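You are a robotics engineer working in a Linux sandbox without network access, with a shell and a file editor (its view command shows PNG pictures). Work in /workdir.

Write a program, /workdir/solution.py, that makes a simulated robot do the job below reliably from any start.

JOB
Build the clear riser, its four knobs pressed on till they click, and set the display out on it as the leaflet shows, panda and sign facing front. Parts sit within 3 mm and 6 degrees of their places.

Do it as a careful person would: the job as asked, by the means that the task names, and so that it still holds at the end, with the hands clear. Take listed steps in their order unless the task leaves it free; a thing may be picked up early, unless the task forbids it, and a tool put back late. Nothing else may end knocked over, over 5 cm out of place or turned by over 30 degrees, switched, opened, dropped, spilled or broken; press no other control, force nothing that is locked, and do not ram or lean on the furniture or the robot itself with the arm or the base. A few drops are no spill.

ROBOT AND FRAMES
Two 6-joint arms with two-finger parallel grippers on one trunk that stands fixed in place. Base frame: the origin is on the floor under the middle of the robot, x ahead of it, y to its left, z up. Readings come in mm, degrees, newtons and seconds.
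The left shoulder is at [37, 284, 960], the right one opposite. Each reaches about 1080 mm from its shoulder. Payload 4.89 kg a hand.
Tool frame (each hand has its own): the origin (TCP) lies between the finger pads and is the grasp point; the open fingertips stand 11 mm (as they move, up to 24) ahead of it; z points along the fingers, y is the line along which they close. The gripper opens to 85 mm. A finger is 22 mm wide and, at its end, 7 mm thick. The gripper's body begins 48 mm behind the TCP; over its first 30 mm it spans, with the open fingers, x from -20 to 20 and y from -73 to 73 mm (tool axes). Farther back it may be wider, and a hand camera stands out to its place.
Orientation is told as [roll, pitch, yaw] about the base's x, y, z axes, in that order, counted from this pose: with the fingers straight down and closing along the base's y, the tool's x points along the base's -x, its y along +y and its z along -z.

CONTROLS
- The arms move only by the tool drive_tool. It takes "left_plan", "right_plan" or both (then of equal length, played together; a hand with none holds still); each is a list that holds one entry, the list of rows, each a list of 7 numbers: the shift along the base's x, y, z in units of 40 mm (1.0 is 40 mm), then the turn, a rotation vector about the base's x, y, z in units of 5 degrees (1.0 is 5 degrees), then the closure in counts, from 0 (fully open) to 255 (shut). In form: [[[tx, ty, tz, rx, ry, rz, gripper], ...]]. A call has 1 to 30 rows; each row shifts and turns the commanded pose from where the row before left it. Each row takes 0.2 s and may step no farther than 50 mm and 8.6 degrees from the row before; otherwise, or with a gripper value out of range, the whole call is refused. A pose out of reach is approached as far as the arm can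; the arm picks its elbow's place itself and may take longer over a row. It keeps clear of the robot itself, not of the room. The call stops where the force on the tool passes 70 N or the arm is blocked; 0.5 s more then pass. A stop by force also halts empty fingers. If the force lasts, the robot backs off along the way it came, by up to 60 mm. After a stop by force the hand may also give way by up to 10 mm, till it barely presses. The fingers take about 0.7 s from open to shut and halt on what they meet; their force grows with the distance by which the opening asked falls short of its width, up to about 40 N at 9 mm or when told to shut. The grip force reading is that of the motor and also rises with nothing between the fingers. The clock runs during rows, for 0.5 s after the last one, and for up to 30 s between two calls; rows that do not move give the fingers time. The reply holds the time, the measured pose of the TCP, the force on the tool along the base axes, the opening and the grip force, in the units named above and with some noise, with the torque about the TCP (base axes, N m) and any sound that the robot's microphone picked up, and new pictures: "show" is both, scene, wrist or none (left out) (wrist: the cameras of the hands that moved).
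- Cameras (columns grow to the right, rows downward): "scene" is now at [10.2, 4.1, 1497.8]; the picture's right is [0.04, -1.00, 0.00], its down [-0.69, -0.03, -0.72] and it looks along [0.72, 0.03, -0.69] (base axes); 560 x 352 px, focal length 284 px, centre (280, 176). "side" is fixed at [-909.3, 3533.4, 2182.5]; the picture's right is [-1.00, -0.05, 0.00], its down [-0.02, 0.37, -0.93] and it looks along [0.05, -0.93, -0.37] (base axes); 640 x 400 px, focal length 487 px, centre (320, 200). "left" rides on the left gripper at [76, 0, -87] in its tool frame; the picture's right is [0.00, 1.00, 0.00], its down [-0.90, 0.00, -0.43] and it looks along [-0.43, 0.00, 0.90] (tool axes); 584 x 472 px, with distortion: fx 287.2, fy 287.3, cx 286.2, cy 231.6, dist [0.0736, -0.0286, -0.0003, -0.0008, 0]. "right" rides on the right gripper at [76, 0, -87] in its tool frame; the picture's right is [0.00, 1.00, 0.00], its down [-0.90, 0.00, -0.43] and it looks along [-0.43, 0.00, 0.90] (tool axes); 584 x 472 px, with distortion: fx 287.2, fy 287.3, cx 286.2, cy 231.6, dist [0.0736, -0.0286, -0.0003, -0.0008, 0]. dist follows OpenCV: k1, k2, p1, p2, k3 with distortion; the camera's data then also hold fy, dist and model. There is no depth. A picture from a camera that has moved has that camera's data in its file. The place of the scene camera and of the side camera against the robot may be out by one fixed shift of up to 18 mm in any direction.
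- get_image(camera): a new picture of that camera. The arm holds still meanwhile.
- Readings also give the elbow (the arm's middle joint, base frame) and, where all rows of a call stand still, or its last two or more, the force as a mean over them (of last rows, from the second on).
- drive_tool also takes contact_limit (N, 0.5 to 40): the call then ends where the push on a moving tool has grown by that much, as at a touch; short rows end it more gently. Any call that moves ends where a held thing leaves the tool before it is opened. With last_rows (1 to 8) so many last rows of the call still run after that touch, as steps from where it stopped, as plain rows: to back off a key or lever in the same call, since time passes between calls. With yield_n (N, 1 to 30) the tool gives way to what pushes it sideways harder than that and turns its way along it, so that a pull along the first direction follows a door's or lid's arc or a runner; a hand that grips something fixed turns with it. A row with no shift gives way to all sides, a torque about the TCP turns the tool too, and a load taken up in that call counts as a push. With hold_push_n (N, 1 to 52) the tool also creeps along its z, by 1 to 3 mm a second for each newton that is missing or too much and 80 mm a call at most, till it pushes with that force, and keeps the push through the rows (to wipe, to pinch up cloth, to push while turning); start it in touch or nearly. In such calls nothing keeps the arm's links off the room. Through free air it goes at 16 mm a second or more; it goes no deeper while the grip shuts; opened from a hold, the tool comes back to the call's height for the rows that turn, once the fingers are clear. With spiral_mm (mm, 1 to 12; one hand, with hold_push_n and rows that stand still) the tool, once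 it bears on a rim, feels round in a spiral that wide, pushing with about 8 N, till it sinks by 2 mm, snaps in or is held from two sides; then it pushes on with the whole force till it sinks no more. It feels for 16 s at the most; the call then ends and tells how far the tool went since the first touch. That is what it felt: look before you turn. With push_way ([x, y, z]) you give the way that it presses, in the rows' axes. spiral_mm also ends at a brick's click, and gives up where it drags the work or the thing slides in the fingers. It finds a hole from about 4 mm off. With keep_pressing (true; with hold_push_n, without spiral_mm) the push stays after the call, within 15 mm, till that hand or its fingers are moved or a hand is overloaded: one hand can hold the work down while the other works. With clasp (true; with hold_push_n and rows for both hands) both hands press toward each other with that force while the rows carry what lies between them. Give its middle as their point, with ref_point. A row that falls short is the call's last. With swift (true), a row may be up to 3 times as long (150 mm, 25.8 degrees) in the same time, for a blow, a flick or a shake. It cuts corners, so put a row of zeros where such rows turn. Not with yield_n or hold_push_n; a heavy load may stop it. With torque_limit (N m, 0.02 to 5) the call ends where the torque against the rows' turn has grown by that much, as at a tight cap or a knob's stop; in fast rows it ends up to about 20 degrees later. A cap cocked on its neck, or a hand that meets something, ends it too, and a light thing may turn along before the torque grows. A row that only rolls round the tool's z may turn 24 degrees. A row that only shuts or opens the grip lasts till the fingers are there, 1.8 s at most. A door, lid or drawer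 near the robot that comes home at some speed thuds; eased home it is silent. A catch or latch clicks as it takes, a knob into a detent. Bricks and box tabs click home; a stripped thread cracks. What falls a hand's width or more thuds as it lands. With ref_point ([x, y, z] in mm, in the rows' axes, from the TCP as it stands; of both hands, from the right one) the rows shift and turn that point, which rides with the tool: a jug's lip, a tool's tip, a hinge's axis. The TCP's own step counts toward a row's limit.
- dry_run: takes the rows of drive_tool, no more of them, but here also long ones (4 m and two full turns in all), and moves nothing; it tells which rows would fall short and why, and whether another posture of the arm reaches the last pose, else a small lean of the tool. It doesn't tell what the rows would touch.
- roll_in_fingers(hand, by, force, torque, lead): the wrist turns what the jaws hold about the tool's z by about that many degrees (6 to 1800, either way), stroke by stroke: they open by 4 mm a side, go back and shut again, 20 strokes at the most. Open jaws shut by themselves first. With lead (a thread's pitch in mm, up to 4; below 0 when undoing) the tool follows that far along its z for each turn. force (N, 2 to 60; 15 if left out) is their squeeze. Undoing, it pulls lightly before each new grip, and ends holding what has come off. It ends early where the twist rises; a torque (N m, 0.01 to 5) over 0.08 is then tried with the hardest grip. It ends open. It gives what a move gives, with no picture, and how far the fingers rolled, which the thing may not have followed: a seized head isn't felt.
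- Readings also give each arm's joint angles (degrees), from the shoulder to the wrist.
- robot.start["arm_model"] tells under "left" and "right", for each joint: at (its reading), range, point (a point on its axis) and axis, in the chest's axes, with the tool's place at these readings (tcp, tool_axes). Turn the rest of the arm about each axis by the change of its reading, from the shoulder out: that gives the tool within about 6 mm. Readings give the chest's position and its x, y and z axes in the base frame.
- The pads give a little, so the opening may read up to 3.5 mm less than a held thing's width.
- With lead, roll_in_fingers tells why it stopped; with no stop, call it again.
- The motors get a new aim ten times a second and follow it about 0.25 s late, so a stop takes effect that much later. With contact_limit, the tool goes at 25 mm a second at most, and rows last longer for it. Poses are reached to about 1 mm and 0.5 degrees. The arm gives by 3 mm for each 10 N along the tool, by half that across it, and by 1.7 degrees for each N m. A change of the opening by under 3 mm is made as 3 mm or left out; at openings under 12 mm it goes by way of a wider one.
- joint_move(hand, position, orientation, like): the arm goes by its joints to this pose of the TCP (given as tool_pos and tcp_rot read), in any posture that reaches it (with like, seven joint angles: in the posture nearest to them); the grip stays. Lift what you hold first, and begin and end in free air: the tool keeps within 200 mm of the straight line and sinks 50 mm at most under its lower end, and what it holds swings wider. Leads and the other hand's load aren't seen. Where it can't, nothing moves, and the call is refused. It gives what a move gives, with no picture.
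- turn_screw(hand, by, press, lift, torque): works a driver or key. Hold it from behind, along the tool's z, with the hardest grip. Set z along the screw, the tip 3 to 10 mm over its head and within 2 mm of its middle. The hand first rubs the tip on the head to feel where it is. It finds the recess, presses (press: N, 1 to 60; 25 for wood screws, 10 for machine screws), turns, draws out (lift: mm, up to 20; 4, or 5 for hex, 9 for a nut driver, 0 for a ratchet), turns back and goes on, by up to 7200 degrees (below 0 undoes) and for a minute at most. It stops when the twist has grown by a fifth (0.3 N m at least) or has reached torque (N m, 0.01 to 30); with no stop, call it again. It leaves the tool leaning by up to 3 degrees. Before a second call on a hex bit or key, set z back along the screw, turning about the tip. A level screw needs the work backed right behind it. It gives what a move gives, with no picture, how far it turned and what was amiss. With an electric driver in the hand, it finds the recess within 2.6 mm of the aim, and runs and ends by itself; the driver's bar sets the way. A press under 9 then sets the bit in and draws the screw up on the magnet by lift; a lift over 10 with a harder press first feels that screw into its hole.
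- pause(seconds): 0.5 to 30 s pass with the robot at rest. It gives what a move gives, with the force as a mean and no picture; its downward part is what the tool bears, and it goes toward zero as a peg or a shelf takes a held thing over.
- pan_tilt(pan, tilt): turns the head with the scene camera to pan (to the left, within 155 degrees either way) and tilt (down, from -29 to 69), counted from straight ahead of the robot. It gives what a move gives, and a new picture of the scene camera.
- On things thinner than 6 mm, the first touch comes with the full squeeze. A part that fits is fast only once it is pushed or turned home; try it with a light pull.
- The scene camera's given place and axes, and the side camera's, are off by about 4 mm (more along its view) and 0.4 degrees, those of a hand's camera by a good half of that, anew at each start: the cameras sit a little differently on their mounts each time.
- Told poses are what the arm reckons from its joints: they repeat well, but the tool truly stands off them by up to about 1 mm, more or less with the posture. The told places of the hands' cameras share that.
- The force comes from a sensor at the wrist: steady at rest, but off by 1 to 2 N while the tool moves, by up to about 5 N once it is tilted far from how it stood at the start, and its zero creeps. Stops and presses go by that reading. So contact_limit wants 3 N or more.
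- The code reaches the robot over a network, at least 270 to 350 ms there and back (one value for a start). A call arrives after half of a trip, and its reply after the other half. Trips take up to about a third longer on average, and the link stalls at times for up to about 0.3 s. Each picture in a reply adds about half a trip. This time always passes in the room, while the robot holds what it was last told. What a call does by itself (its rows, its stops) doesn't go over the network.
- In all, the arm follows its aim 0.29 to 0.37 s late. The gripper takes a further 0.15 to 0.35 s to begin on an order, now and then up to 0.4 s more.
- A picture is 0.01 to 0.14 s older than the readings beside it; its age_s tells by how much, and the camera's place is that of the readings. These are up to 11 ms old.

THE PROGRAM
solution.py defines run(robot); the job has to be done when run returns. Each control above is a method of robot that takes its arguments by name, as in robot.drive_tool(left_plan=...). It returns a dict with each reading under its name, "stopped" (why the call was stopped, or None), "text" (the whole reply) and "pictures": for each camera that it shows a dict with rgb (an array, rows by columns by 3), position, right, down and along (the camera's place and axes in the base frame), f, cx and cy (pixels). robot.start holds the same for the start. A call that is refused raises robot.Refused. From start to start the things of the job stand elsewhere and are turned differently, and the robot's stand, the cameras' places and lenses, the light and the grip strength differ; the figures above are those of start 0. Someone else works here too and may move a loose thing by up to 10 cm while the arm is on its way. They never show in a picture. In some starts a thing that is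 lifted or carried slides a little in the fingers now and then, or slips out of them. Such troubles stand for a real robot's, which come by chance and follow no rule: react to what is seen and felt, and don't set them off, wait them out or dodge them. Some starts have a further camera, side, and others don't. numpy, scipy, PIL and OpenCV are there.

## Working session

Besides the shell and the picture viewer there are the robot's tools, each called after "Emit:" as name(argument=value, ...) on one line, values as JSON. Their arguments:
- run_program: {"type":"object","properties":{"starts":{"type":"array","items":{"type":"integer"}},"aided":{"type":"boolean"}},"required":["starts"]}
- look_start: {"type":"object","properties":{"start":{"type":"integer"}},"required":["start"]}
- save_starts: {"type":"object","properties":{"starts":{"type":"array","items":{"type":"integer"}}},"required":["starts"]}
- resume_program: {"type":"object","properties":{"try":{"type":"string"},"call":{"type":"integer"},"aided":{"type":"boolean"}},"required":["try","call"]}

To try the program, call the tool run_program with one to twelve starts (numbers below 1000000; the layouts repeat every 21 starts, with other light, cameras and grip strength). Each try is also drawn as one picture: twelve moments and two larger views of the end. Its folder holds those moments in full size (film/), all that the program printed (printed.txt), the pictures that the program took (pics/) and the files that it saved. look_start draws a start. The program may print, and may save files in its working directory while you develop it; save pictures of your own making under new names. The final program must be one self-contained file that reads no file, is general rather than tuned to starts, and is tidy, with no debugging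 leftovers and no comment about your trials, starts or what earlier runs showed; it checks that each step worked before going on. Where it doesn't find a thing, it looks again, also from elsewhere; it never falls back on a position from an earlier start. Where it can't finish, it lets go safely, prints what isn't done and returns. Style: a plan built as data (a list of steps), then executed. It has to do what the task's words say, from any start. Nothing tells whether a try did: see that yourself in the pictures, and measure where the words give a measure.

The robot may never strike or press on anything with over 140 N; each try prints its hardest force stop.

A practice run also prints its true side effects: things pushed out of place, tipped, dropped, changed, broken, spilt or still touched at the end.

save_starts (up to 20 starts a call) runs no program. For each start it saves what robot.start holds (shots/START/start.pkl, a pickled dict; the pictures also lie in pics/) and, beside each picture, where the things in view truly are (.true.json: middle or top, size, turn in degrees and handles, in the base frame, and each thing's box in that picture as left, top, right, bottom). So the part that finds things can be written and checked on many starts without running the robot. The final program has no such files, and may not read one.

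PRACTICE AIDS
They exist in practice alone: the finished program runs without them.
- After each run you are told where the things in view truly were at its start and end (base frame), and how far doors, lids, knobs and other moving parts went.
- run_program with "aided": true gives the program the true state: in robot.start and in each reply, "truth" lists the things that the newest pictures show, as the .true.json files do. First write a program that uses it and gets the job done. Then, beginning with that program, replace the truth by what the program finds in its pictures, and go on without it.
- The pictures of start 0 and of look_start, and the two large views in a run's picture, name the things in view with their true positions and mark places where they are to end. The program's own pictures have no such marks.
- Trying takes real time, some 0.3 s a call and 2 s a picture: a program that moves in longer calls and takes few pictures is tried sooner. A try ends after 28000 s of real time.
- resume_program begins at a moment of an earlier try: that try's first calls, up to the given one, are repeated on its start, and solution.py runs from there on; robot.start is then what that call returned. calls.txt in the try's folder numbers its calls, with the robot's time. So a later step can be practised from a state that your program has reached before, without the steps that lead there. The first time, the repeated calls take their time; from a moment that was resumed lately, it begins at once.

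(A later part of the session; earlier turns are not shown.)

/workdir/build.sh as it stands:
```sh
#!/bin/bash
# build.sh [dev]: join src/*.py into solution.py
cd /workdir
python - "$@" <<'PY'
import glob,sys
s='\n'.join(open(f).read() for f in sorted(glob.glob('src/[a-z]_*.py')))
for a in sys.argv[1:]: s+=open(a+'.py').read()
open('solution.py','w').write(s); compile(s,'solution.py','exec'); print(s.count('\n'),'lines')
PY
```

Emit:
resume_program(try="045_start134", call=256, aided=true)

```text
start 134: the program ran to its end; ended at 1557 s after 321 calls; force stops 0; side effects: none; picture: runs/050_start134/film.png
truly, at the start (base frame, mm): riser plinth middle [863.0, 41.0, 756.0], turned -91.0 degrees; riser post middle [970.0, 463.0, 801.0], turned -107.0 degrees; riser post middle [957.0, 417.0, 801.0], turned -107.0 degrees; riser post middle [943.0, 371.0, 801.0], turned -107.0 degrees; riser post middle [929.0, 325.0, 801.0], turned -107.0 degrees; clear riser deck middle [679.0, 57.0, 755.0], turned -89.0 degrees; small cocoa tub middle [898.0, -401.0, 784.0], turned 128.0 degrees; small cocoa tub middle [796.0, -337.0, 784.0], turned 56.0 degrees; panda ornament middle [684.0, -174.0, 780.0], turned 160.0 degrees; oblong sweet dish middle [903.0, -241.0, 750.0], turned -82.0 degrees; foil truffle middle [802.0, -417.0, 750.0], turned -132.0 degrees; foil truffle middle [651.0, -275.0, 750.0], turned -36.0 degrees; roast sample tin middle [773.0, 341.0, 771.0], turned -169.0 degrees; roast sample tin middle [858.0, 456.0, 771.0], turned -63.0 degrees; roast sample tin middle [697.0, 459.0, 771.0], turned 175.0 degrees; cocoa sign middle [690.0, -366.0, 776.0], turned -90.0 degrees
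truly, at the end (base frame, mm): riser plinth middle [718.0, 50.0, 756.0], turned -90.0 degrees; riser post middle [715.0, -113.0, 803.0], turned -150.0 degrees; riser post middle [715.0, 213.0, 803.0], turned -119.0 degrees; riser post middle [791.0, -112.0, 803.0], turned -149.0 degrees; riser post middle [791.0, 213.0, 803.0], turned -120.0 degrees; clear riser deck middle [752.0, 50.0, 860.0], turned -90.0 degrees; small cocoa tub middle [750.0, 162.0, 894.0], turned 90.0 degrees; small cocoa tub middle [749.0, 92.0, 894.0], turned 90.0 degrees; panda ornament middle [751.0, 23.0, 890.0], turned -89.0 degrees; oblong sweet dish middle [749.0, -54.0, 860.0], turned -90.0 degrees; foil truffle middle [720.0, -53.0, 864.0], turned -116.0 degrees; foil truffle middle [750.0, -53.0, 864.0], turned -21.0 degrees; foil truffle middle [778.0, -53.0, 864.0], turned -143.0 degrees; roast sample tin middle [659.0, 175.0, 777.0], turned 175.0 degrees; roast sample tin middle [658.0, 105.0, 777.0], turned -79.0 degrees; roast sample tin middle [659.0, 35.0, 777.0], turned 114.0 degrees
0 setbacks; ['done']
```

```bash
cd /workdir && rm -rf src_050 && cp -r src src_050 && ./build.sh dev
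```

```text
2276 lines
```

Emit:
run_program(starts=[147,148,149,150,151,152,153,154,155,156,157,158], aided=true)

```text
start 147: the program ran to its end; ended at 1225 s after 465 calls; force stops 0; side effects: none; picture: runs/051_start147/film.png
truly, at the start (base frame, mm): riser plinth middle [903.0, 40.0, 756.0], turned -91.0 degrees; riser post middle [956.0, 454.0, 801.0], turned -89.0 degrees; riser post middle [956.0, 406.0, 801.0], turned -89.0 degrees; riser post middle [957.0, 358.0, 801.0], turned -89.0 degrees; riser post middle [958.0, 310.0, 801.0], turned -89.0 degrees; clear riser deck middle [688.0, 64.0, 755.0], turned 97.0 degrees; small cocoa tub middle [789.0, -239.0, 784.0], turned -104.0 degrees; small cocoa tub middle [968.0, -341.0, 784.0], turned 11.0 degrees; panda ornament middle [854.0, -469.0, 780.0], turned 110.0 degrees; oblong sweet dish middle [653.0, -201.0, 750.0], turned 82.0 degrees; foil truffle middle [660.0, -376.0, 750.0], turned 139.0 degrees; foil truffle middle [882.0, -393.0, 750.0], turned -79.0 degrees; roast sample tin middle [784.0, 308.0, 771.0], turned -175.0 degrees; roast sample tin middle [787.0, 554.0, 771.0], turned 82.0 degrees; roast sample tin middle [705.0, 303.0, 771.0], turned 136.0 degrees; cocoa sign middle [791.0, -346.0, 776.0], turned -116.0 degrees
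truly, at the end (base frame, mm): riser plinth middle [800.0, 48.0, 756.0], turned -90.0 degrees; riser post middle [798.0, -115.0, 803.0], turned -120.0 degrees; riser post middle [798.0, 212.0, 803.0], turned -105.0 degrees; riser post middle [874.0, -115.0, 803.0], turned -135.0 degrees; riser post middle [874.0, 211.0, 803.0], turned -90.0 degrees; clear riser deck middle [835.0, 49.0, 860.0], turned -90.0 degrees; small cocoa tub middle [833.0, 160.0, 894.0], turned -90.0 degrees; small cocoa tub middle [833.0, 91.0, 894.0], turned 90.0 degrees; panda ornament middle [832.0, 19.0, 890.0], turned -90.0 degrees; oblong sweet dish middle [832.0, -55.0, 860.0], turned 90.0 degrees; foil truffle middle [832.0, -55.0, 864.0], turned 140.0 degrees; roast sample tin middle [742.0, 173.0, 777.0], turned 170.0 degrees; roast sample tin middle [742.0, 103.0, 777.0], turned 52.0 degrees; roast sample tin middle [740.0, 33.0, 777.0], turned 120.0 degrees; cocoa sign middle [740.0, -61.0, 790.0], turned -90.0 degrees; riser knob middle [874.0, 211.0, 859.0], turned 177.0 degrees
0 setbacks; ['The riser is built and the display is set out.']

start 148: the program ran to its end; ended at 1989 s after 849 calls; force stops 0; side effects: none; picture: runs/051_start148/film.png
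truly, at the start (base frame, mm): riser plinth middle [876.0, 27.0, 756.0], turned -90.0 degrees; riser post middle [939.0, 475.0, 801.0], turned -90.0 degrees; riser post middle [939.0, 427.0, 801.0], turned -90.0 degrees; riser post middle [938.0, 379.0, 801.0], turned -90.0 degrees; riser post middle [938.0, 331.0, 801.0], turned -90.0 degrees; clear riser deck middle [689.0, 26.0, 755.0], turned -93.0 degrees; small cocoa tub middle [920.0, -256.0, 784.0], turned -78.0 degrees; small cocoa tub middle [816.0, -359.0, 784.0], turned 62.0 degrees; panda ornament middle [674.0, -206.0, 780.0], turned -101.0 degrees; oblong sweet dish middle [816.0, -251.0, 750.0], turned -90.0 degrees; foil truffle middle [627.0, -301.0, 750.0], turned -73.0 degrees; foil truffle middle [983.0, -298.0, 750.0], turned -39.0 degrees; foil truffle middle [723.0, -460.0, 750.0], turned -142.0 degrees; roast sample tin middle [747.0, 532.0, 771.0], turned -28.0 degrees; roast sample tin middle [765.0, 286.0, 771.0], turned 31.0 degrees; roast sample tin middle [848.0, 566.0, 771.0], turned 125.0 degrees
truly, at the end (base frame, mm): riser plinth middle [803.0, 41.0, 756.0], turned -90.0 degrees; riser post middle [800.0, -122.0, 803.0], turned -131.0 degrees; riser post middle [801.0, 204.0, 803.0], turned -99.0 degrees; riser post middle [876.0, -123.0, 803.0], turned -153.0 degrees; riser post middle [877.0, 204.0, 803.0], turned -105.0 degrees; clear riser deck middle [839.0, 41.0, 860.0], turned -90.0 degrees; small cocoa tub middle [836.0, 153.0, 894.0], turned -90.0 degrees; small cocoa tub middle [837.0, 83.0, 894.0], turned 90.0 degrees; panda ornament middle [835.0, 12.0, 890.0], turned -91.0 degrees; oblong sweet dish middle [836.0, -62.0, 860.0], turned -90.0 degrees; roast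 sample tin middle [744.0, 165.0, 777.0], turned -44.0 degrees; roast sample tin middle [745.0, 95.0, 777.0], turned 16.0 degrees; roast sample tin middle [743.0, 25.0, 777.0], turned 80.0 degrees; cocoa sign middle [743.0, -68.0, 790.0], turned -90.0 degrees; riser knob middle [877.0, 204.0, 859.0], turned 73.0 degrees; riser knob middle [876.0, -123.0, 859.0], turned -139.0 degrees
4 setbacks; ['The riser is built and the display is set out.']

start 149: the program ran to its end; ended at 1293 s after 497 calls; force stops 0; side effects: none; picture: runs/051_start149/film.png
truly, at the start (base frame, mm): riser plinth middle [886.0, -51.0, 756.0], turned -95.0 degrees; riser post middle [924.0, 331.0, 801.0], turned -86.0 degrees; riser post middle [927.0, 283.0, 801.0], turned -86.0 degrees; riser post middle [930.0, 235.0, 801.0], turned -86.0 degrees; riser post middle [933.0, 187.0, 801.0], turned -86.0 degrees; clear riser deck middle [684.0, -63.0, 755.0], turned -95.0 degrees; small cocoa tub middle [868.0, -457.0, 784.0], turned 138.0 degrees; small cocoa tub middle [1133.0, -289.0, 784.0], turned 85.0 degrees; panda ornament middle [822.0, -323.0, 780.0], turned 153.0 degrees; oblong sweet dish middle [1026.0, -314.0, 750.0], turned 87.0 degrees; foil truffle middle [662.0, -339.0, 750.0], turned 154.0 degrees; foil truffle middle [755.0, -348.0, 750.0], turned -39.0 degrees; roast sample tin middle [681.0, 217.0, 771.0], turned -125.0 degrees; roast sample tin middle [940.0, 420.0, 771.0], turned 119.0 degrees; roast sample tin middle [774.0, 209.0, 771.0], turned 160.0 degrees; cocoa sign middle [716.0, -433.0, 776.0], turned -103.0 degrees
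truly, at the end (base frame, mm): riser plinth middle [805.0, -50.0, 756.0], turned -90.0 degrees; riser post middle [803.0, -213.0, 803.0], turned -120.0 degrees; riser post middle [802.0, 112.0, 803.0], turned -105.0 degrees; riser post middle [879.0, -213.0, 803.0], turned -148.0 degrees; riser post middle [878.0, 113.0, 803.0], turned -90.0 degrees; clear riser deck middle [840.0, -50.0, 860.0], turned -90.0 degrees; small cocoa tub middle [837.0, 62.0, 894.0], turned 90.0 degrees; small cocoa tub middle [837.0, -8.0, 894.0], turned 90.0 degrees; panda ornament middle [839.0, -79.0, 890.0], turned -90.0 degrees; oblong sweet dish middle [838.0, -153.0, 860.0], turned 91.0 degrees; foil truffle middle [867.0, -152.0, 864.0], turned -75.0 degrees; foil truffle middle [809.0, -154.0, 864.0], turned 163.0 degrees; foil truffle middle [838.0, -153.0, 864.0], turned -23.0 degrees; roast sample tin middle [746.0, 75.0, 777.0], turned -140.0 degrees; roast sample tin middle [745.0, 3.0, 777.0], turned 89.0 degrees; roast sample tin middle [745.0, -67.0, 777.0], turned 146.0 degrees
0 setbacks; ['The riser is built and the display is set out.']

start 150: the program ran to its end; ended at 1109 s after 429 calls; force stops 0; side effects: none; picture: runs/051_start150/film.png
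truly, at the start (base frame, mm): riser plinth middle [879.0, -38.0, 756.0], turned -87.0 degrees; riser post middle [910.0, 384.0, 801.0], turned -84.0 degrees; riser post middle [915.0, 337.0, 801.0], turned -84.0 degrees; riser post middle [920.0, 289.0, 801.0], turned -84.0 degrees; riser post middle [926.0, 241.0, 801.0], turned -84.0 degrees; clear riser deck middle [690.0, -38.0, 755.0], turned -90.0 degrees; small cocoa tub middle [1060.0, -174.0, 784.0], turned 88.0 degrees; small cocoa tub middle [933.0, -379.0, 784.0], turned 168.0 degrees; panda ornament middle [742.0, -440.0, 780.0], turned -159.0 degrees; oblong sweet dish middle [846.0, -344.0, 750.0], turned -179.0 degrees; foil truffle middle [673.0, -436.0, 750.0], turned -13.0 degrees; roast sample tin middle [703.0, 196.0, 771.0], turned 15.0 degrees; roast sample tin middle [707.0, 340.0, 771.0], turned 28.0 degrees; roast sample tin middle [995.0, 249.0, 771.0], turned 15.0 degrees; cocoa sign middle [749.0, -318.0, 776.0], turned -106.0 degrees; riser knob middle [774.0, 201.0, 749.0], turned -124.0 degrees
truly, at the end (base frame, mm): riser plinth middle [800.0, -39.0, 756.0], turned -89.0 degrees; riser post middle [800.0, -203.0, 803.0], turned -120.0 degrees; riser post middle [796.0, 124.0, 803.0], turned -104.0 degrees; riser post middle [876.0, -201.0, 803.0], turned -134.0 degrees; riser post middle [872.0, 125.0, 803.0], turned -89.0 degrees; clear riser deck middle [835.0, -39.0, 860.0], turned -89.0 degrees; small cocoa tub middle [832.0, 73.0, 894.0], turned 91.0 degrees; small cocoa tub middle [832.0, 5.0, 894.0], turned -89.0 degrees; panda ornament middle [832.0, -68.0, 890.0], turned -89.0 degrees; oblong sweet dish middle [834.0, -142.0, 860.0], turned -89.0 degrees; foil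 truffle middle [834.0, -142.0, 864.0], turned -57.0 degrees; foil truffle middle [862.0, -142.0, 864.0], turned 76.0 degrees; foil truffle middle [805.0, -142.0, 864.0], turned 3.0 degrees; roast sample tin middle [740.0, 86.0, 777.0], turned 1.0 degrees; roast sample tin middle [741.0, 15.0, 777.0], turned -2.0 degrees; roast sample tin middle [741.0, -55.0, 777.0], turned -14.0 degrees
0 setbacks; ['The riser is built and the display is set out.']

start 151: the program ran to its end; ended at 1207 s after 474 calls; force stops 0; side effects: none; picture: runs/051_start151/film.png
truly, at the start (base frame, mm): riser plinth middle [884.0, 151.0, 756.0], turned -85.0 degrees; riser post middle [947.0, 544.0, 801.0], turned -88.0 degrees; riser post middle [949.0, 496.0, 801.0], turned -88.0 degrees; riser post middle [950.0, 448.0, 801.0], turned -88.0 degrees; riser post middle [952.0, 400.0, 801.0], turned -88.0 degrees; clear riser deck middle [683.0, 71.0, 755.0], turned -92.0 degrees; small cocoa tub middle [972.0, -314.0, 784.0], turned 75.0 degrees; small cocoa tub middle [801.0, -259.0, 784.0], turned 12.0 degrees; panda ornament middle [717.0, -374.0, 780.0], turned -178.0 degrees; oblong sweet dish middle [852.0, -119.0, 750.0], turned 84.0 degrees; foil truffle middle [1003.0, -121.0, 750.0], turned 87.0 degrees; foil truffle middle [715.0, -293.0, 750.0], turned -11.0 degrees; foil truffle middle [730.0, -238.0, 750.0], turned -97.0 degrees; roast sample tin middle [952.0, 662.0, 771.0], turned 32.0 degrees; roast sample tin middle [730.0, 471.0, 771.0], turned 39.0 degrees; roast sample tin middle [800.0, 601.0, 771.0], turned -165.0 degrees
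truly, at the end (base frame, mm): riser plinth middle [806.0, 131.0, 756.0], turned -89.0 degrees; riser post middle [805.0, -31.0, 803.0], turned -135.0 degrees; riser post middle [802.0, 294.0, 803.0], turned -105.0 degrees; riser post middle [881.0, -30.0, 803.0], turned -180.0 degrees; riser post middle [877.0, 295.0, 803.0], turned -89.0 degrees; clear riser deck middle [841.0, 133.0, 860.0], turned -89.0 degrees; small cocoa tub middle [837.0, 244.0, 894.0], turned 90.0 degrees; small cocoa tub middle [838.0, 176.0, 894.0], turned 91.0 degrees; panda ornament middle [839.0, 103.0, 890.0], turned -90.0 degrees; oblong sweet dish middle [840.0, 29.0, 860.0], turned 91.0 degrees; foil truffle middle [840.0, 29.0, 864.0], turned 163.0 degrees; foil truffle middle [812.0, 29.0, 864.0], turned -79.0 degrees; roast sample tin middle [745.0, 256.0, 777.0], turned 18.0 degrees; roast sample tin middle [746.0, 185.0, 777.0], turned 11.0 degrees; roast sample tin middle [747.0, 115.0, 777.0], turned 150.0 degrees; cocoa sign middle [747.0, 22.0, 790.0], turned -89.0 degrees
0 setbacks; ['The riser is built and the display is set out.']

start 152: the program ran to its end; ended at 1148 s after 455 calls; force stops 0; side effects: none; picture: runs/051_start152/film.png
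truly, at the start (base frame, mm): riser plinth middle [873.0, -53.0, 756.0], turned -88.0 degrees; riser post middle [926.0, 346.0, 801.0], turned -94.0 degrees; riser post middle [923.0, 298.0, 801.0], turned -94.0 degrees; riser post middle [920.0, 251.0, 801.0], turned -94.0 degrees; riser post middle [917.0, 203.0, 801.0], turned -94.0 degrees; clear riser deck middle [685.0, -33.0, 755.0], turned -89.0 degrees; small cocoa tub middle [977.0, -318.0, 784.0], turned 6.0 degrees; small cocoa tub middle [677.0, -525.0, 784.0], turned -95.0 degrees; panda ornament middle [833.0, -313.0, 780.0], turned 145.0 degrees; oblong sweet dish middle [946.0, -425.0, 750.0], turned -15.0 degrees; foil truffle middle [1023.0, -213.0, 750.0], turned 121.0 degrees; foil truffle middle [693.0, -262.0, 750.0], turned 57.0 degrees; foil truffle middle [875.0, -454.0, 750.0], turned -3.0 degrees; roast sample tin middle [763.0, 355.0, 771.0], turned 117.0 degrees; roast sample tin middle [697.0, 335.0, 771.0], turned -49.0 degrees; roast sample tin middle [1003.0, 240.0, 771.0], turned -119.0 degrees
truly, at the end (base frame, mm): riser plinth middle [803.0, -48.0, 756.0], turned -90.0 degrees; riser post middle [802.0, -210.0, 803.0], turned -135.0 degrees; riser post middle [799.0, 115.0, 803.0], turned -105.0 degrees; riser post middle [877.0, -210.0, 803.0], turned -149.0 degrees; riser post middle [875.0, 116.0, 803.0], turned -105.0 degrees; clear riser deck middle [838.0, -47.0, 860.0], turned -89.0 degrees; small cocoa tub middle [835.0, 66.0, 894.0], turned 90.0 degrees; small cocoa tub middle [836.0, -4.0, 894.0], turned -89.0 degrees; panda ornament middle [836.0, -76.0, 890.0], turned -89.0 degrees; oblong sweet dish middle [837.0, -149.0, 860.0], turned -90.0 degrees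; foil truffle middle [865.0, -149.0, 864.0], turned 107.0 degrees; foil truffle middle [837.0, -149.0, 864.0], turned 73.0 degrees; foil truffle middle [808.0, -149.0, 864.0], turned -6.0 degrees; roast sample tin middle [743.0, 77.0, 777.0], turned 103.0 degrees; roast sample tin middle [743.0, 7.0, 777.0], turned -83.0 degrees; roast sample tin middle [744.0, -62.0, 777.0], turned -164.0 degrees
0 setbacks; ['The riser is built and the display is set out.']

start 153: the program ran to its end; ended at 1293 s after 506 calls; force stops 0; side effects: none; picture: runs/051_start153/film.png
truly, at the start (base frame, mm): riser plinth middle [885.0, -33.0, 756.0], turned -87.0 degrees; riser post middle [930.0, 358.0, 801.0], turned -88.0 degrees; riser post middle [931.0, 310.0, 801.0], turned -88.0 degrees; riser post middle [933.0, 262.0, 801.0], turned -88.0 degrees; riser post middle [934.0, 214.0, 801.0], turned -88.0 degrees; clear riser deck middle [672.0, -51.0, 755.0], turned -89.0 degrees; small cocoa tub middle [841.0, -503.0, 784.0], turned 95.0 degrees; small cocoa tub middle [850.0, -406.0, 784.0], turned -45.0 degrees; panda ornament middle [813.0, -301.0, 780.0], turned -164.0 degrees; oblong sweet dish middle [958.0, -344.0, 750.0], turned -30.0 degrees; foil truffle middle [699.0, -500.0, 750.0], turned 53.0 degrees; foil truffle middle [731.0, -312.0, 750.0], turned -170.0 degrees; foil truffle middle [777.0, -383.0, 750.0], turned 49.0 degrees; roast sample tin middle [737.0, 444.0, 771.0], turned -21.0 degrees; roast sample tin middle [761.0, 272.0, 771.0], turned 4.0 degrees; roast sample tin middle [680.0, 369.0, 771.0], turned 160.0 degrees
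truly, at the end (base frame, mm): riser plinth middle [807.0, -7.0, 756.0], turned -89.0 degrees; riser post middle [806.0, -170.0, 803.0], turned -120.0 degrees; riser post middle [802.0, 156.0, 803.0], turned -105.0 degrees; riser post middle [882.0, -169.0, 803.0], turned -131.0 degrees; clear riser deck middle [841.0, -7.0, 860.0], turned -89.0 degrees; small cocoa tub middle [838.0, 106.0, 894.0], turned 90.0 degrees; small cocoa tub middle [839.0, 36.0, 894.0], turned -89.0 degrees; panda ornament middle [838.0, -35.0, 890.0], turned -91.0 degrees; oblong sweet dish middle [840.0, -111.0, 860.0], turned -90.0 degrees; foil truffle middle [869.0, -110.0, 864.0], turned 103.0 degrees; foil truffle middle [840.0, -110.0, 864.0], turned -155.0 degrees; foil truffle middle [811.0, -111.0, 864.0], turned 67.0 degrees; roast sample tin middle [746.0, 117.0, 777.0], turned -31.0 degrees; roast sample tin middle [747.0, 47.0, 777.0], turned -10.0 degrees; roast sample tin middle [747.0, -24.0, 777.0], turned 130.0 degrees; cocoa sign middle [748.0, -119.0, 790.0], turned -89.0 degrees
2 setbacks; ['The riser is built and the display is set out.']

start 154: the program ran to its end; ended at 1212 s after 455 calls; force stops 0; side effects: none; picture: runs/051_start154/film.png
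truly, at the start (base frame, mm): riser plinth middle [865.0, -21.0, 756.0], turned -91.0 degrees; riser post middle [902.0, 451.0, 801.0], turned -87.0 degrees; riser post middle [904.0, 403.0, 801.0], turned -87.0 degrees; riser post middle [907.0, 355.0, 801.0], turned -87.0 degrees; riser post middle [909.0, 307.0, 801.0], turned -87.0 degrees; clear riser deck middle [678.0, 46.0, 755.0], turned -94.0 degrees; small cocoa tub middle [788.0, -397.0, 784.0], turned -48.0 degrees; small cocoa tub middle [656.0, -419.0, 784.0], turned -171.0 degrees; panda ornament middle [871.0, -351.0, 780.0], turned 104.0 degrees; oblong sweet dish middle [1058.0, -297.0, 750.0], turned 175.0 degrees; foil truffle middle [943.0, -277.0, 750.0], turned -143.0 degrees; foil truffle middle [1013.0, -386.0, 750.0], turned -180.0 degrees; foil truffle middle [912.0, -417.0, 750.0], turned -93.0 degrees; roast sample tin middle [694.0, 343.0, 771.0], turned 82.0 degrees; roast sample tin middle [696.0, 276.0, 771.0], turned -31.0 degrees; roast sample tin middle [807.0, 493.0, 771.0], turned -12.0 degrees
truly, at the end (base frame, mm): riser plinth middle [800.0, 19.0, 756.0], turned -90.0 degrees; riser post middle [796.0, -144.0, 803.0], turned -148.0 degrees; riser post middle [799.0, 182.0, 803.0], turned -106.0 degrees; riser post middle [872.0, -145.0, 803.0], turned -137.0 degrees; riser post middle [875.0, 181.0, 803.0], turned -90.0 degrees; clear riser deck middle [834.0, 19.0, 860.0], turned -90.0 degrees; small cocoa tub middle [833.0, 131.0, 894.0], turned -91.0 degrees; small cocoa tub middle [834.0, 61.0, 894.0], turned -90.0 degrees; panda ornament middle [833.0, -9.0, 890.0], turned -91.0 degrees; oblong sweet dish middle [832.0, -84.0, 860.0], turned -90.0 degrees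; foil truffle middle [831.0, -84.0, 864.0], turned -128.0 degrees; foil truffle middle [802.0, -84.0, 864.0], turned -163.0 degrees; foil truffle middle [860.0, -84.0, 864.0], turned -73.0 degrees; roast sample tin middle [741.0, 145.0, 777.0], turned 19.0 degrees; roast sample tin middle [741.0, 74.0, 777.0], turned -47.0 degrees; roast sample tin middle [740.0, 3.0, 777.0], turned -57.0 degrees
3 setbacks; ['The riser is built and the display is set out.']

start 155: the program ran to its end; ended at 1148 s after 452 calls; force stops 0; side effects: none; picture: runs/051_start155/film.png
truly, at the start (base frame, mm): riser plinth middle [863.0, 41.0, 756.0], turned -91.0 degrees; riser post middle [970.0, 463.0, 801.0], turned -107.0 degrees; riser post middle [957.0, 417.0, 801.0], turned -107.0 degrees; riser post middle [943.0, 371.0, 801.0], turned -107.0 degrees; riser post middle [929.0, 325.0, 801.0], turned -107.0 degrees; clear riser deck middle [679.0, 57.0, 755.0], turned -89.0 degrees; small cocoa tub middle [898.0, -401.0, 784.0], turned 128.0 degrees; small cocoa tub middle [796.0, -337.0, 784.0], turned 56.0 degrees; panda ornament middle [684.0, -174.0, 780.0], turned 160.0 degrees; oblong sweet dish middle [903.0, -241.0, 750.0], turned -82.0 degrees; foil truffle middle [802.0, -417.0, 750.0], turned -132.0 degrees; foil truffle middle [651.0, -275.0, 750.0], turned -36.0 degrees; foil truffle middle [842.0, -480.0, 750.0], turned 173.0 degrees; roast sample tin middle [773.0, 341.0, 771.0], turned -169.0 degrees; roast sample tin middle [858.0, 456.0, 771.0], turned -63.0 degrees; roast sample tin middle [697.0, 459.0, 771.0], turned 175.0 degrees
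truly, at the end (base frame, mm): riser plinth middle [802.0, 49.0, 756.0], turned -90.0 degrees; riser post middle [799.0, -114.0, 803.0], turned -149.0 degrees; riser post middle [800.0, 212.0, 803.0], turned -120.0 degrees; riser post middle [875.0, -115.0, 803.0], turned -161.0 degrees; riser post middle [877.0, 211.0, 803.0], turned -119.0 degrees; clear riser deck middle [837.0, 49.0, 860.0], turned -90.0 degrees; small cocoa tub middle [835.0, 160.0, 894.0], turned 90.0 degrees; small cocoa tub middle [835.0, 93.0, 894.0], turned 90.0 degrees; panda ornament middle [834.0, 20.0, 890.0], turned -90.0 degrees; oblong sweet dish middle [835.0, -56.0, 860.0], turned -90.0 degrees; roast sample tin middle [742.0, 174.0, 777.0], turned 175.0 degrees; roast sample tin middle [744.0, 104.0, 777.0], turned -93.0 degrees; roast sample tin middle [743.0, 34.0, 777.0], turned 129.0 degrees; cocoa sign middle [742.0, -61.0, 790.0], turned -90.0 degrees; riser knob middle [877.0, 211.0, 859.0], turned -91.0 degrees; riser knob middle [875.0, -115.0, 859.0], turned -121.0 degrees
0 setbacks; ['The riser is built and the display is set out.']

start 156: the program ran to its end; ended at 1290 s after 510 calls; force stops 0; side effects: none; picture: runs/051_start156/film.png
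truly, at the start (base frame, mm): riser plinth middle [868.0, 160.0, 756.0], turned -88.0 degrees; riser post middle [930.0, 495.0, 801.0], turned -90.0 degrees; riser post middle [930.0, 447.0, 801.0], turned -90.0 degrees; riser post middle [930.0, 399.0, 801.0], turned -90.0 degrees; clear riser deck middle [679.0, 146.0, 755.0], turned -93.0 degrees; small cocoa tub middle [777.0, -241.0, 784.0], turned -162.0 degrees; small cocoa tub middle [1050.0, -4.0, 784.0], turned -148.0 degrees; panda ornament middle [710.0, -342.0, 780.0], turned 80.0 degrees; oblong sweet dish middle [833.0, -131.0, 750.0], turned -102.0 degrees; foil truffle middle [929.0, -337.0, 750.0], turned -25.0 degrees; foil truffle middle [714.0, -112.0, 750.0], turned -139.0 degrees; foil truffle middle [882.0, -364.0, 750.0], turned -139.0 degrees; roast sample tin middle [1003.0, 465.0, 771.0], turned -16.0 degrees; roast sample tin middle [1004.0, 602.0, 771.0], turned -48.0 degrees; roast sample tin middle [688.0, 537.0, 771.0], turned -92.0 degrees; cocoa sign middle [687.0, -236.0, 776.0], turned -104.0 degrees
truly, at the end (base frame, mm): riser plinth middle [807.0, 123.0, 756.0], turned -89.0 degrees; riser post middle [808.0, -40.0, 803.0], turned -134.0 degrees; riser post middle [801.0, 285.0, 803.0], turned -104.0 degrees; riser post middle [884.0, -39.0, 803.0], turned -164.0 degrees; clear riser deck middle [841.0, 123.0, 860.0], turned -89.0 degrees; small cocoa tub middle [837.0, 234.0, 894.0], turned -89.0 degrees; small cocoa tub middle [839.0, 165.0, 894.0], turned -89.0 degrees; panda ornament middle [840.0, 96.0, 890.0], turned -89.0 degrees; oblong sweet dish middle [842.0, 20.0, 860.0], turned 91.0 degrees; foil truffle middle [843.0, 19.0, 864.0], turned -137.0 degrees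; roast sample tin middle [745.0, 249.0, 777.0], turned -30.0 degrees; roast sample tin middle [746.0, 177.0, 777.0], turned -62.0 degrees; roast sample tin middle [748.0, 106.0, 777.0], turned -136.0 degrees; cocoa sign middle [749.0, 13.0, 790.0], turned -89.0 degrees; sign rest middle [686.0, -236.0, 749.0], turned -106.0 degrees; post block middle [930.0, 471.0, 749.0], turned -90.0 degrees
1 setbacks; ['The riser is built and the display is set out.']

start 157: the program ran to its end; ended at 1929 s after 783 calls; force stops 0; side effects: none; picture: runs/051_start157/film.png
truly, at the start (base frame, mm): riser plinth middle [879.0, -82.0, 756.0], turned -88.0 degrees; riser post middle [926.0, 342.0, 801.0], turned -90.0 degrees; riser post middle [926.0, 294.0, 801.0], turned -90.0 degrees; riser post middle [926.0, 246.0, 801.0], turned -90.0 degrees; riser post middle [926.0, 198.0, 801.0], turned -90.0 degrees; clear riser deck middle [679.0, -59.0, 755.0], turned -94.0 degrees; small cocoa tub middle [659.0, -307.0, 784.0], turned 81.0 degrees; small cocoa tub middle [929.0, -353.0, 784.0], turned 166.0 degrees; panda ornament middle [995.0, -523.0, 780.0], turned 15.0 degrees; oblong sweet dish middle [770.0, -337.0, 750.0], turned -99.0 degrees; foil truffle middle [924.0, -545.0, 750.0], turned -28.0 degrees; foil truffle middle [1087.0, -240.0, 750.0], turned -71.0 degrees; foil truffle middle [686.0, -568.0, 750.0], turned -59.0 degrees; roast sample tin middle [733.0, 293.0, 771.0], turned -134.0 degrees; roast sample tin middle [848.0, 405.0, 771.0], turned -91.0 degrees; roast sample tin middle [1002.0, 275.0, 771.0], turned -15.0 degrees
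truly, at the end (base frame, mm): riser plinth middle [807.0, -52.0, 756.0], turned -90.0 degrees; riser post middle [803.0, -216.0, 803.0], turned -136.0 degrees; riser post middle [805.0, 110.0, 803.0], turned -106.0 degrees; riser post middle [879.0, -216.0, 803.0], turned 154.0 degrees; riser post middle [881.0, 109.0, 803.0], turned -106.0 degrees; clear riser deck middle [841.0, -52.0, 860.0], turned -90.0 degrees; small cocoa tub middle [840.0, 59.0, 894.0], turned 89.0 degrees; small cocoa tub middle [840.0, -11.0, 894.0], turned -91.0 degrees; panda ornament middle [839.0, -81.0, 890.0], turned -91.0 degrees; oblong sweet dish middle [838.0, -155.0, 860.0], turned -91.0 degrees; foil truffle middle [809.0, -155.0, 864.0], turned -17.0 degrees; foil truffle middle [839.0, -155.0, 864.0], turned 3.0 degrees; foil truffle middle [868.0, -155.0, 864.0], turned -16.0 degrees; roast sample tin middle [748.0, 73.0, 777.0], turned -150.0 degrees; roast sample tin middle [748.0, 3.0, 777.0], turned -122.0 degrees; roast sample tin middle [747.0, -67.0, 777.0], turned -61.0 degrees
4 setbacks; ['The riser is built and the display is set out.']

start 158: the program ran to its end; ended at 1200 s after 447 calls; force stops 0; side effects: none; picture: runs/051_start158/film.png
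truly, at the start (base frame, mm): riser plinth middle [902.0, 46.0, 756.0], turned -84.0 degrees; riser post middle [973.0, 454.0, 801.0], turned -107.0 degrees; riser post middle [959.0, 408.0, 801.0], turned -107.0 degrees; riser post middle [945.0, 362.0, 801.0], turned -107.0 degrees; riser post middle [931.0, 317.0, 801.0], turned -107.0 degrees; clear riser deck middle [683.0, 16.0, 755.0], turned -91.0 degrees; small cocoa tub middle [1014.0, -379.0, 784.0], turned 84.0 degrees; small cocoa tub middle [858.0, -400.0, 784.0], turned 72.0 degrees; panda ornament middle [641.0, -237.0, 780.0], turned 44.0 degrees; oblong sweet dish middle [828.0, -221.0, 750.0], turned 86.0 degrees; foil truffle middle [654.0, -432.0, 750.0], turned 106.0 degrees; foil truffle middle [1060.0, -166.0, 750.0], turned 11.0 degrees; foil truffle middle [907.0, -325.0, 750.0], turned 112.0 degrees; roast sample tin middle [652.0, 303.0, 771.0], turned -32.0 degrees; roast sample tin middle [776.0, 437.0, 771.0], turned -52.0 degrees; roast sample tin middle [779.0, 338.0, 771.0], turned 149.0 degrees
truly, at the end (base frame, mm): riser plinth middle [802.0, 11.0, 756.0], turned -89.0 degrees; riser post middle [803.0, -152.0, 803.0], turned -148.0 degrees; riser post middle [796.0, 173.0, 803.0], turned -117.0 degrees; riser post middle [879.0, -151.0, 803.0], turned 166.0 degrees; riser post middle [873.0, 175.0, 803.0], turned -119.0 degrees; clear riser deck middle [837.0, 12.0, 860.0], turned -89.0 degrees; small cocoa tub middle [833.0, 123.0, 894.0], turned 91.0 degrees; small cocoa tub middle [835.0, 54.0, 894.0], turned 91.0 degrees; panda ornament middle [837.0, -17.0, 890.0], turned -88.0 degrees; oblong sweet dish middle [836.0, -92.0, 860.0], turned 91.0 degrees; foil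 truffle middle [837.0, -91.0, 864.0], turned 86.0 degrees; foil truffle middle [806.0, -91.0, 864.0], turned 130.0 degrees; roast sample tin middle [741.0, 135.0, 777.0], turned -46.0 degrees; roast sample tin middle [742.0, 64.0, 777.0], turned -81.0 degrees; roast sample tin middle [743.0, -6.0, 777.0], turned 105.0 degrees; cocoa sign middle [744.0, -102.0, 790.0], turned -89.0 degrees
0 setbacks; ['The riser is built and the display is set out.']
```

```bash
cd /workdir && for d in runs/051_start*; do echo $d; grep PRINT $d/log.txt | grep -v "riser is built" | sed 's/[a-z]* unseen; //g; s/PRINT //' | cut -c1-170; done
```

```text
runs/051_start147
1224.5 GRADE sign unseen
runs/051_start148
 595.6 stand the sign in its slot: the sign does not go down into its place; trying again
 795.3 stand the sign in its slot: the sign does not go down into its place; trying again
1272.8 set knob 1 on its post: the knob slipped out of the fingers; trying again
1700.5 set the green tub on its mark: the green tub is not where it was; trying again
1988.5 GRADE truffle [-1.8, 1.5, 0.2] y0 t0
runs/051_start149
1292.2 GRADE sign unseen
runs/051_start150
1108.9 GRADE panda [1.2, -1.6, 0.0] y0 t0
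runs/051_start151
1206.6 GRADE sign unseen
runs/051_start152
1147.6 GRADE sign unseen
runs/051_start153
 390.0 set the yellow tin in its socket: the yellow tin is not where it was; trying again
 714.6 set knob 3 on its post: the knob slipped out of the fingers; trying again
1292.8 GRADE BAD post far y0 t0; knob unseen
runs/051_start154
 362.3 stand the sign in its slot: the sign slipped out of the fingers; trying again
 424.7 set the orange tin in its socket: the orange tin is not where it was; trying again
 692.5 set knob 2 on its post: the knob slipped out of the fingers; trying again
1211.4 GRADE sign unseen
runs/051_start155
1147.2 GRADE sign unseen
runs/051_start156
1209.2 lay truffle 3 in the dish: the truffle is not where it was; trying again
1289.5 GRADE tin [-2.2, 0.3, 0.2] y0 t0; truffle [1.5, 1.4, 0.2] y0 t0
runs/051_start157
 255.7 stand post 2 in the plinth: the post slipped out of the fingers; trying again
 792.4 set knob 1 on its post: the knob has moved; trying again
1009.7 set knob 1 on its post: the knob does not go down into its place; trying again
1222.7 set knob 1 on its post: the knob does not go down into its place; trying again
1928.1 GRADE sign unseen
runs/051_start158
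1199.3 GRADE truffle [-2.5, 0.1, 0.2] y0 t0; truffle [-1.6, -1.9, 0.2] y0 t0
```

```bash
cd /workdir && ls && wc -l src/*.py && for d in runs/051_start148 runs/051_start157; do echo $d; grep PRINT $d/log.txt | cut -c1-170; done
```

```text
ba.py
ba2.py
base.py
both.sh
build.sh
cal0.pkl
cal0b.pkl
cl.py
dev.py
drop.py
droppost.py
dump.py
e1.py
e2.py
ed.py
ex.py
f2.py
f3.py
f4.py
fit.py
fr.py
id014.pkl
kin.py
lens010.pkl
lg.py
lg.sh
m1.py
m2.py
m3.py
meas.py
mock.py
mont.py
mp.py
off.py
ortho.py
p1.py
p2.py
p3.py
pics
pr.sh
r1.py
r2.py
r3.py
r4.py
rs.py
runs
sh.py
shots
shp.py
solution.py
solution_045.py
src
src_010
src_013
src_015
src_017
src_023
src_025
src_028
src_032
src_037
src_041
src_045
src_050
start0
t1.py
t10.py
t11.py
t12.py
t13.py
t14.py
t15.py
t16.py
t17.py
t18.py
t19.py
t2.py
t20.py
t21.py
t22.py
t23.py
t24.py
t25.py
t26.py
t27.py
t28.py
t29.py
t3.py
t30.py
t31.py
t32.py
t33.py
t34.py
t35.py
t36.py
t37.py
t38.py
t39.py
t4.py
t40.py
t41.py
t42.py
t43.py
t44.py
t45.py
t46.py
t47.py
t48.py
t49.py
t5.py
t50.py
t51.py
t52.py
t53.py
t54.py
t55.py
t56.py
t57.py
t58.py
t59.py
t6.py
t60.py
t61.py
t62.py
t63.py
t64.py
t65.py
t66.py
t67.py
t68.py
t69.py
t7.py
t70.py
t8.py
t9.py
tumb.py
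tv.py
v
worlds.pkl
x1.py
x10.py
x11.py
x12.py
x13.py
x14.py
x15.py
x2.py
x3.py
x4.py
x5.py
x6.py
x7.py
x8.py
x9.py
   125 src/a_geometry.py
   362 src/b_shapes.py
   480 src/c_vision.py
   272 src/d_space.py
   100 src/e_hands.py
   200 src/f_scene.py
   629 src/g_job.py
  2168 total
runs/051_start148
 595.6 PRINT stand the sign in its slot: the sign does not go down into its place; trying again
 795.3 PRINT stand the sign in its slot: the sign does not go down into its place; trying again
1272.8 PRINT set knob 1 on its post: the knob slipped out of the fingers; trying again
1700.5 PRINT set the green tub on its mark: the green tub is not where it was; trying again
1988.5 PRINT The riser is built and the display is set out.
1988.5 PRINT GRADE knob unseen; knob unseen; knob unseen; knob unseen; sign unseen; truffle [-1.8, 1.5, 0.2] y0 t0
runs/051_start157
 255.7 PRINT stand post 2 in the plinth: the post slipped out of the fingers; trying again
 792.4 PRINT set knob 1 on its post: the knob has moved; trying again
1009.7 PRINT set knob 1 on its post: the knob does not go down into its place; trying again
1222.7 PRINT set knob 1 on its post: the knob does not go down into its place; trying again
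1928.1 PRINT The riser is built and the display is set out.
1928.1 PRINT GRADE knob unseen; knob unseen; knob unseen; knob unseen; sign unseen
```

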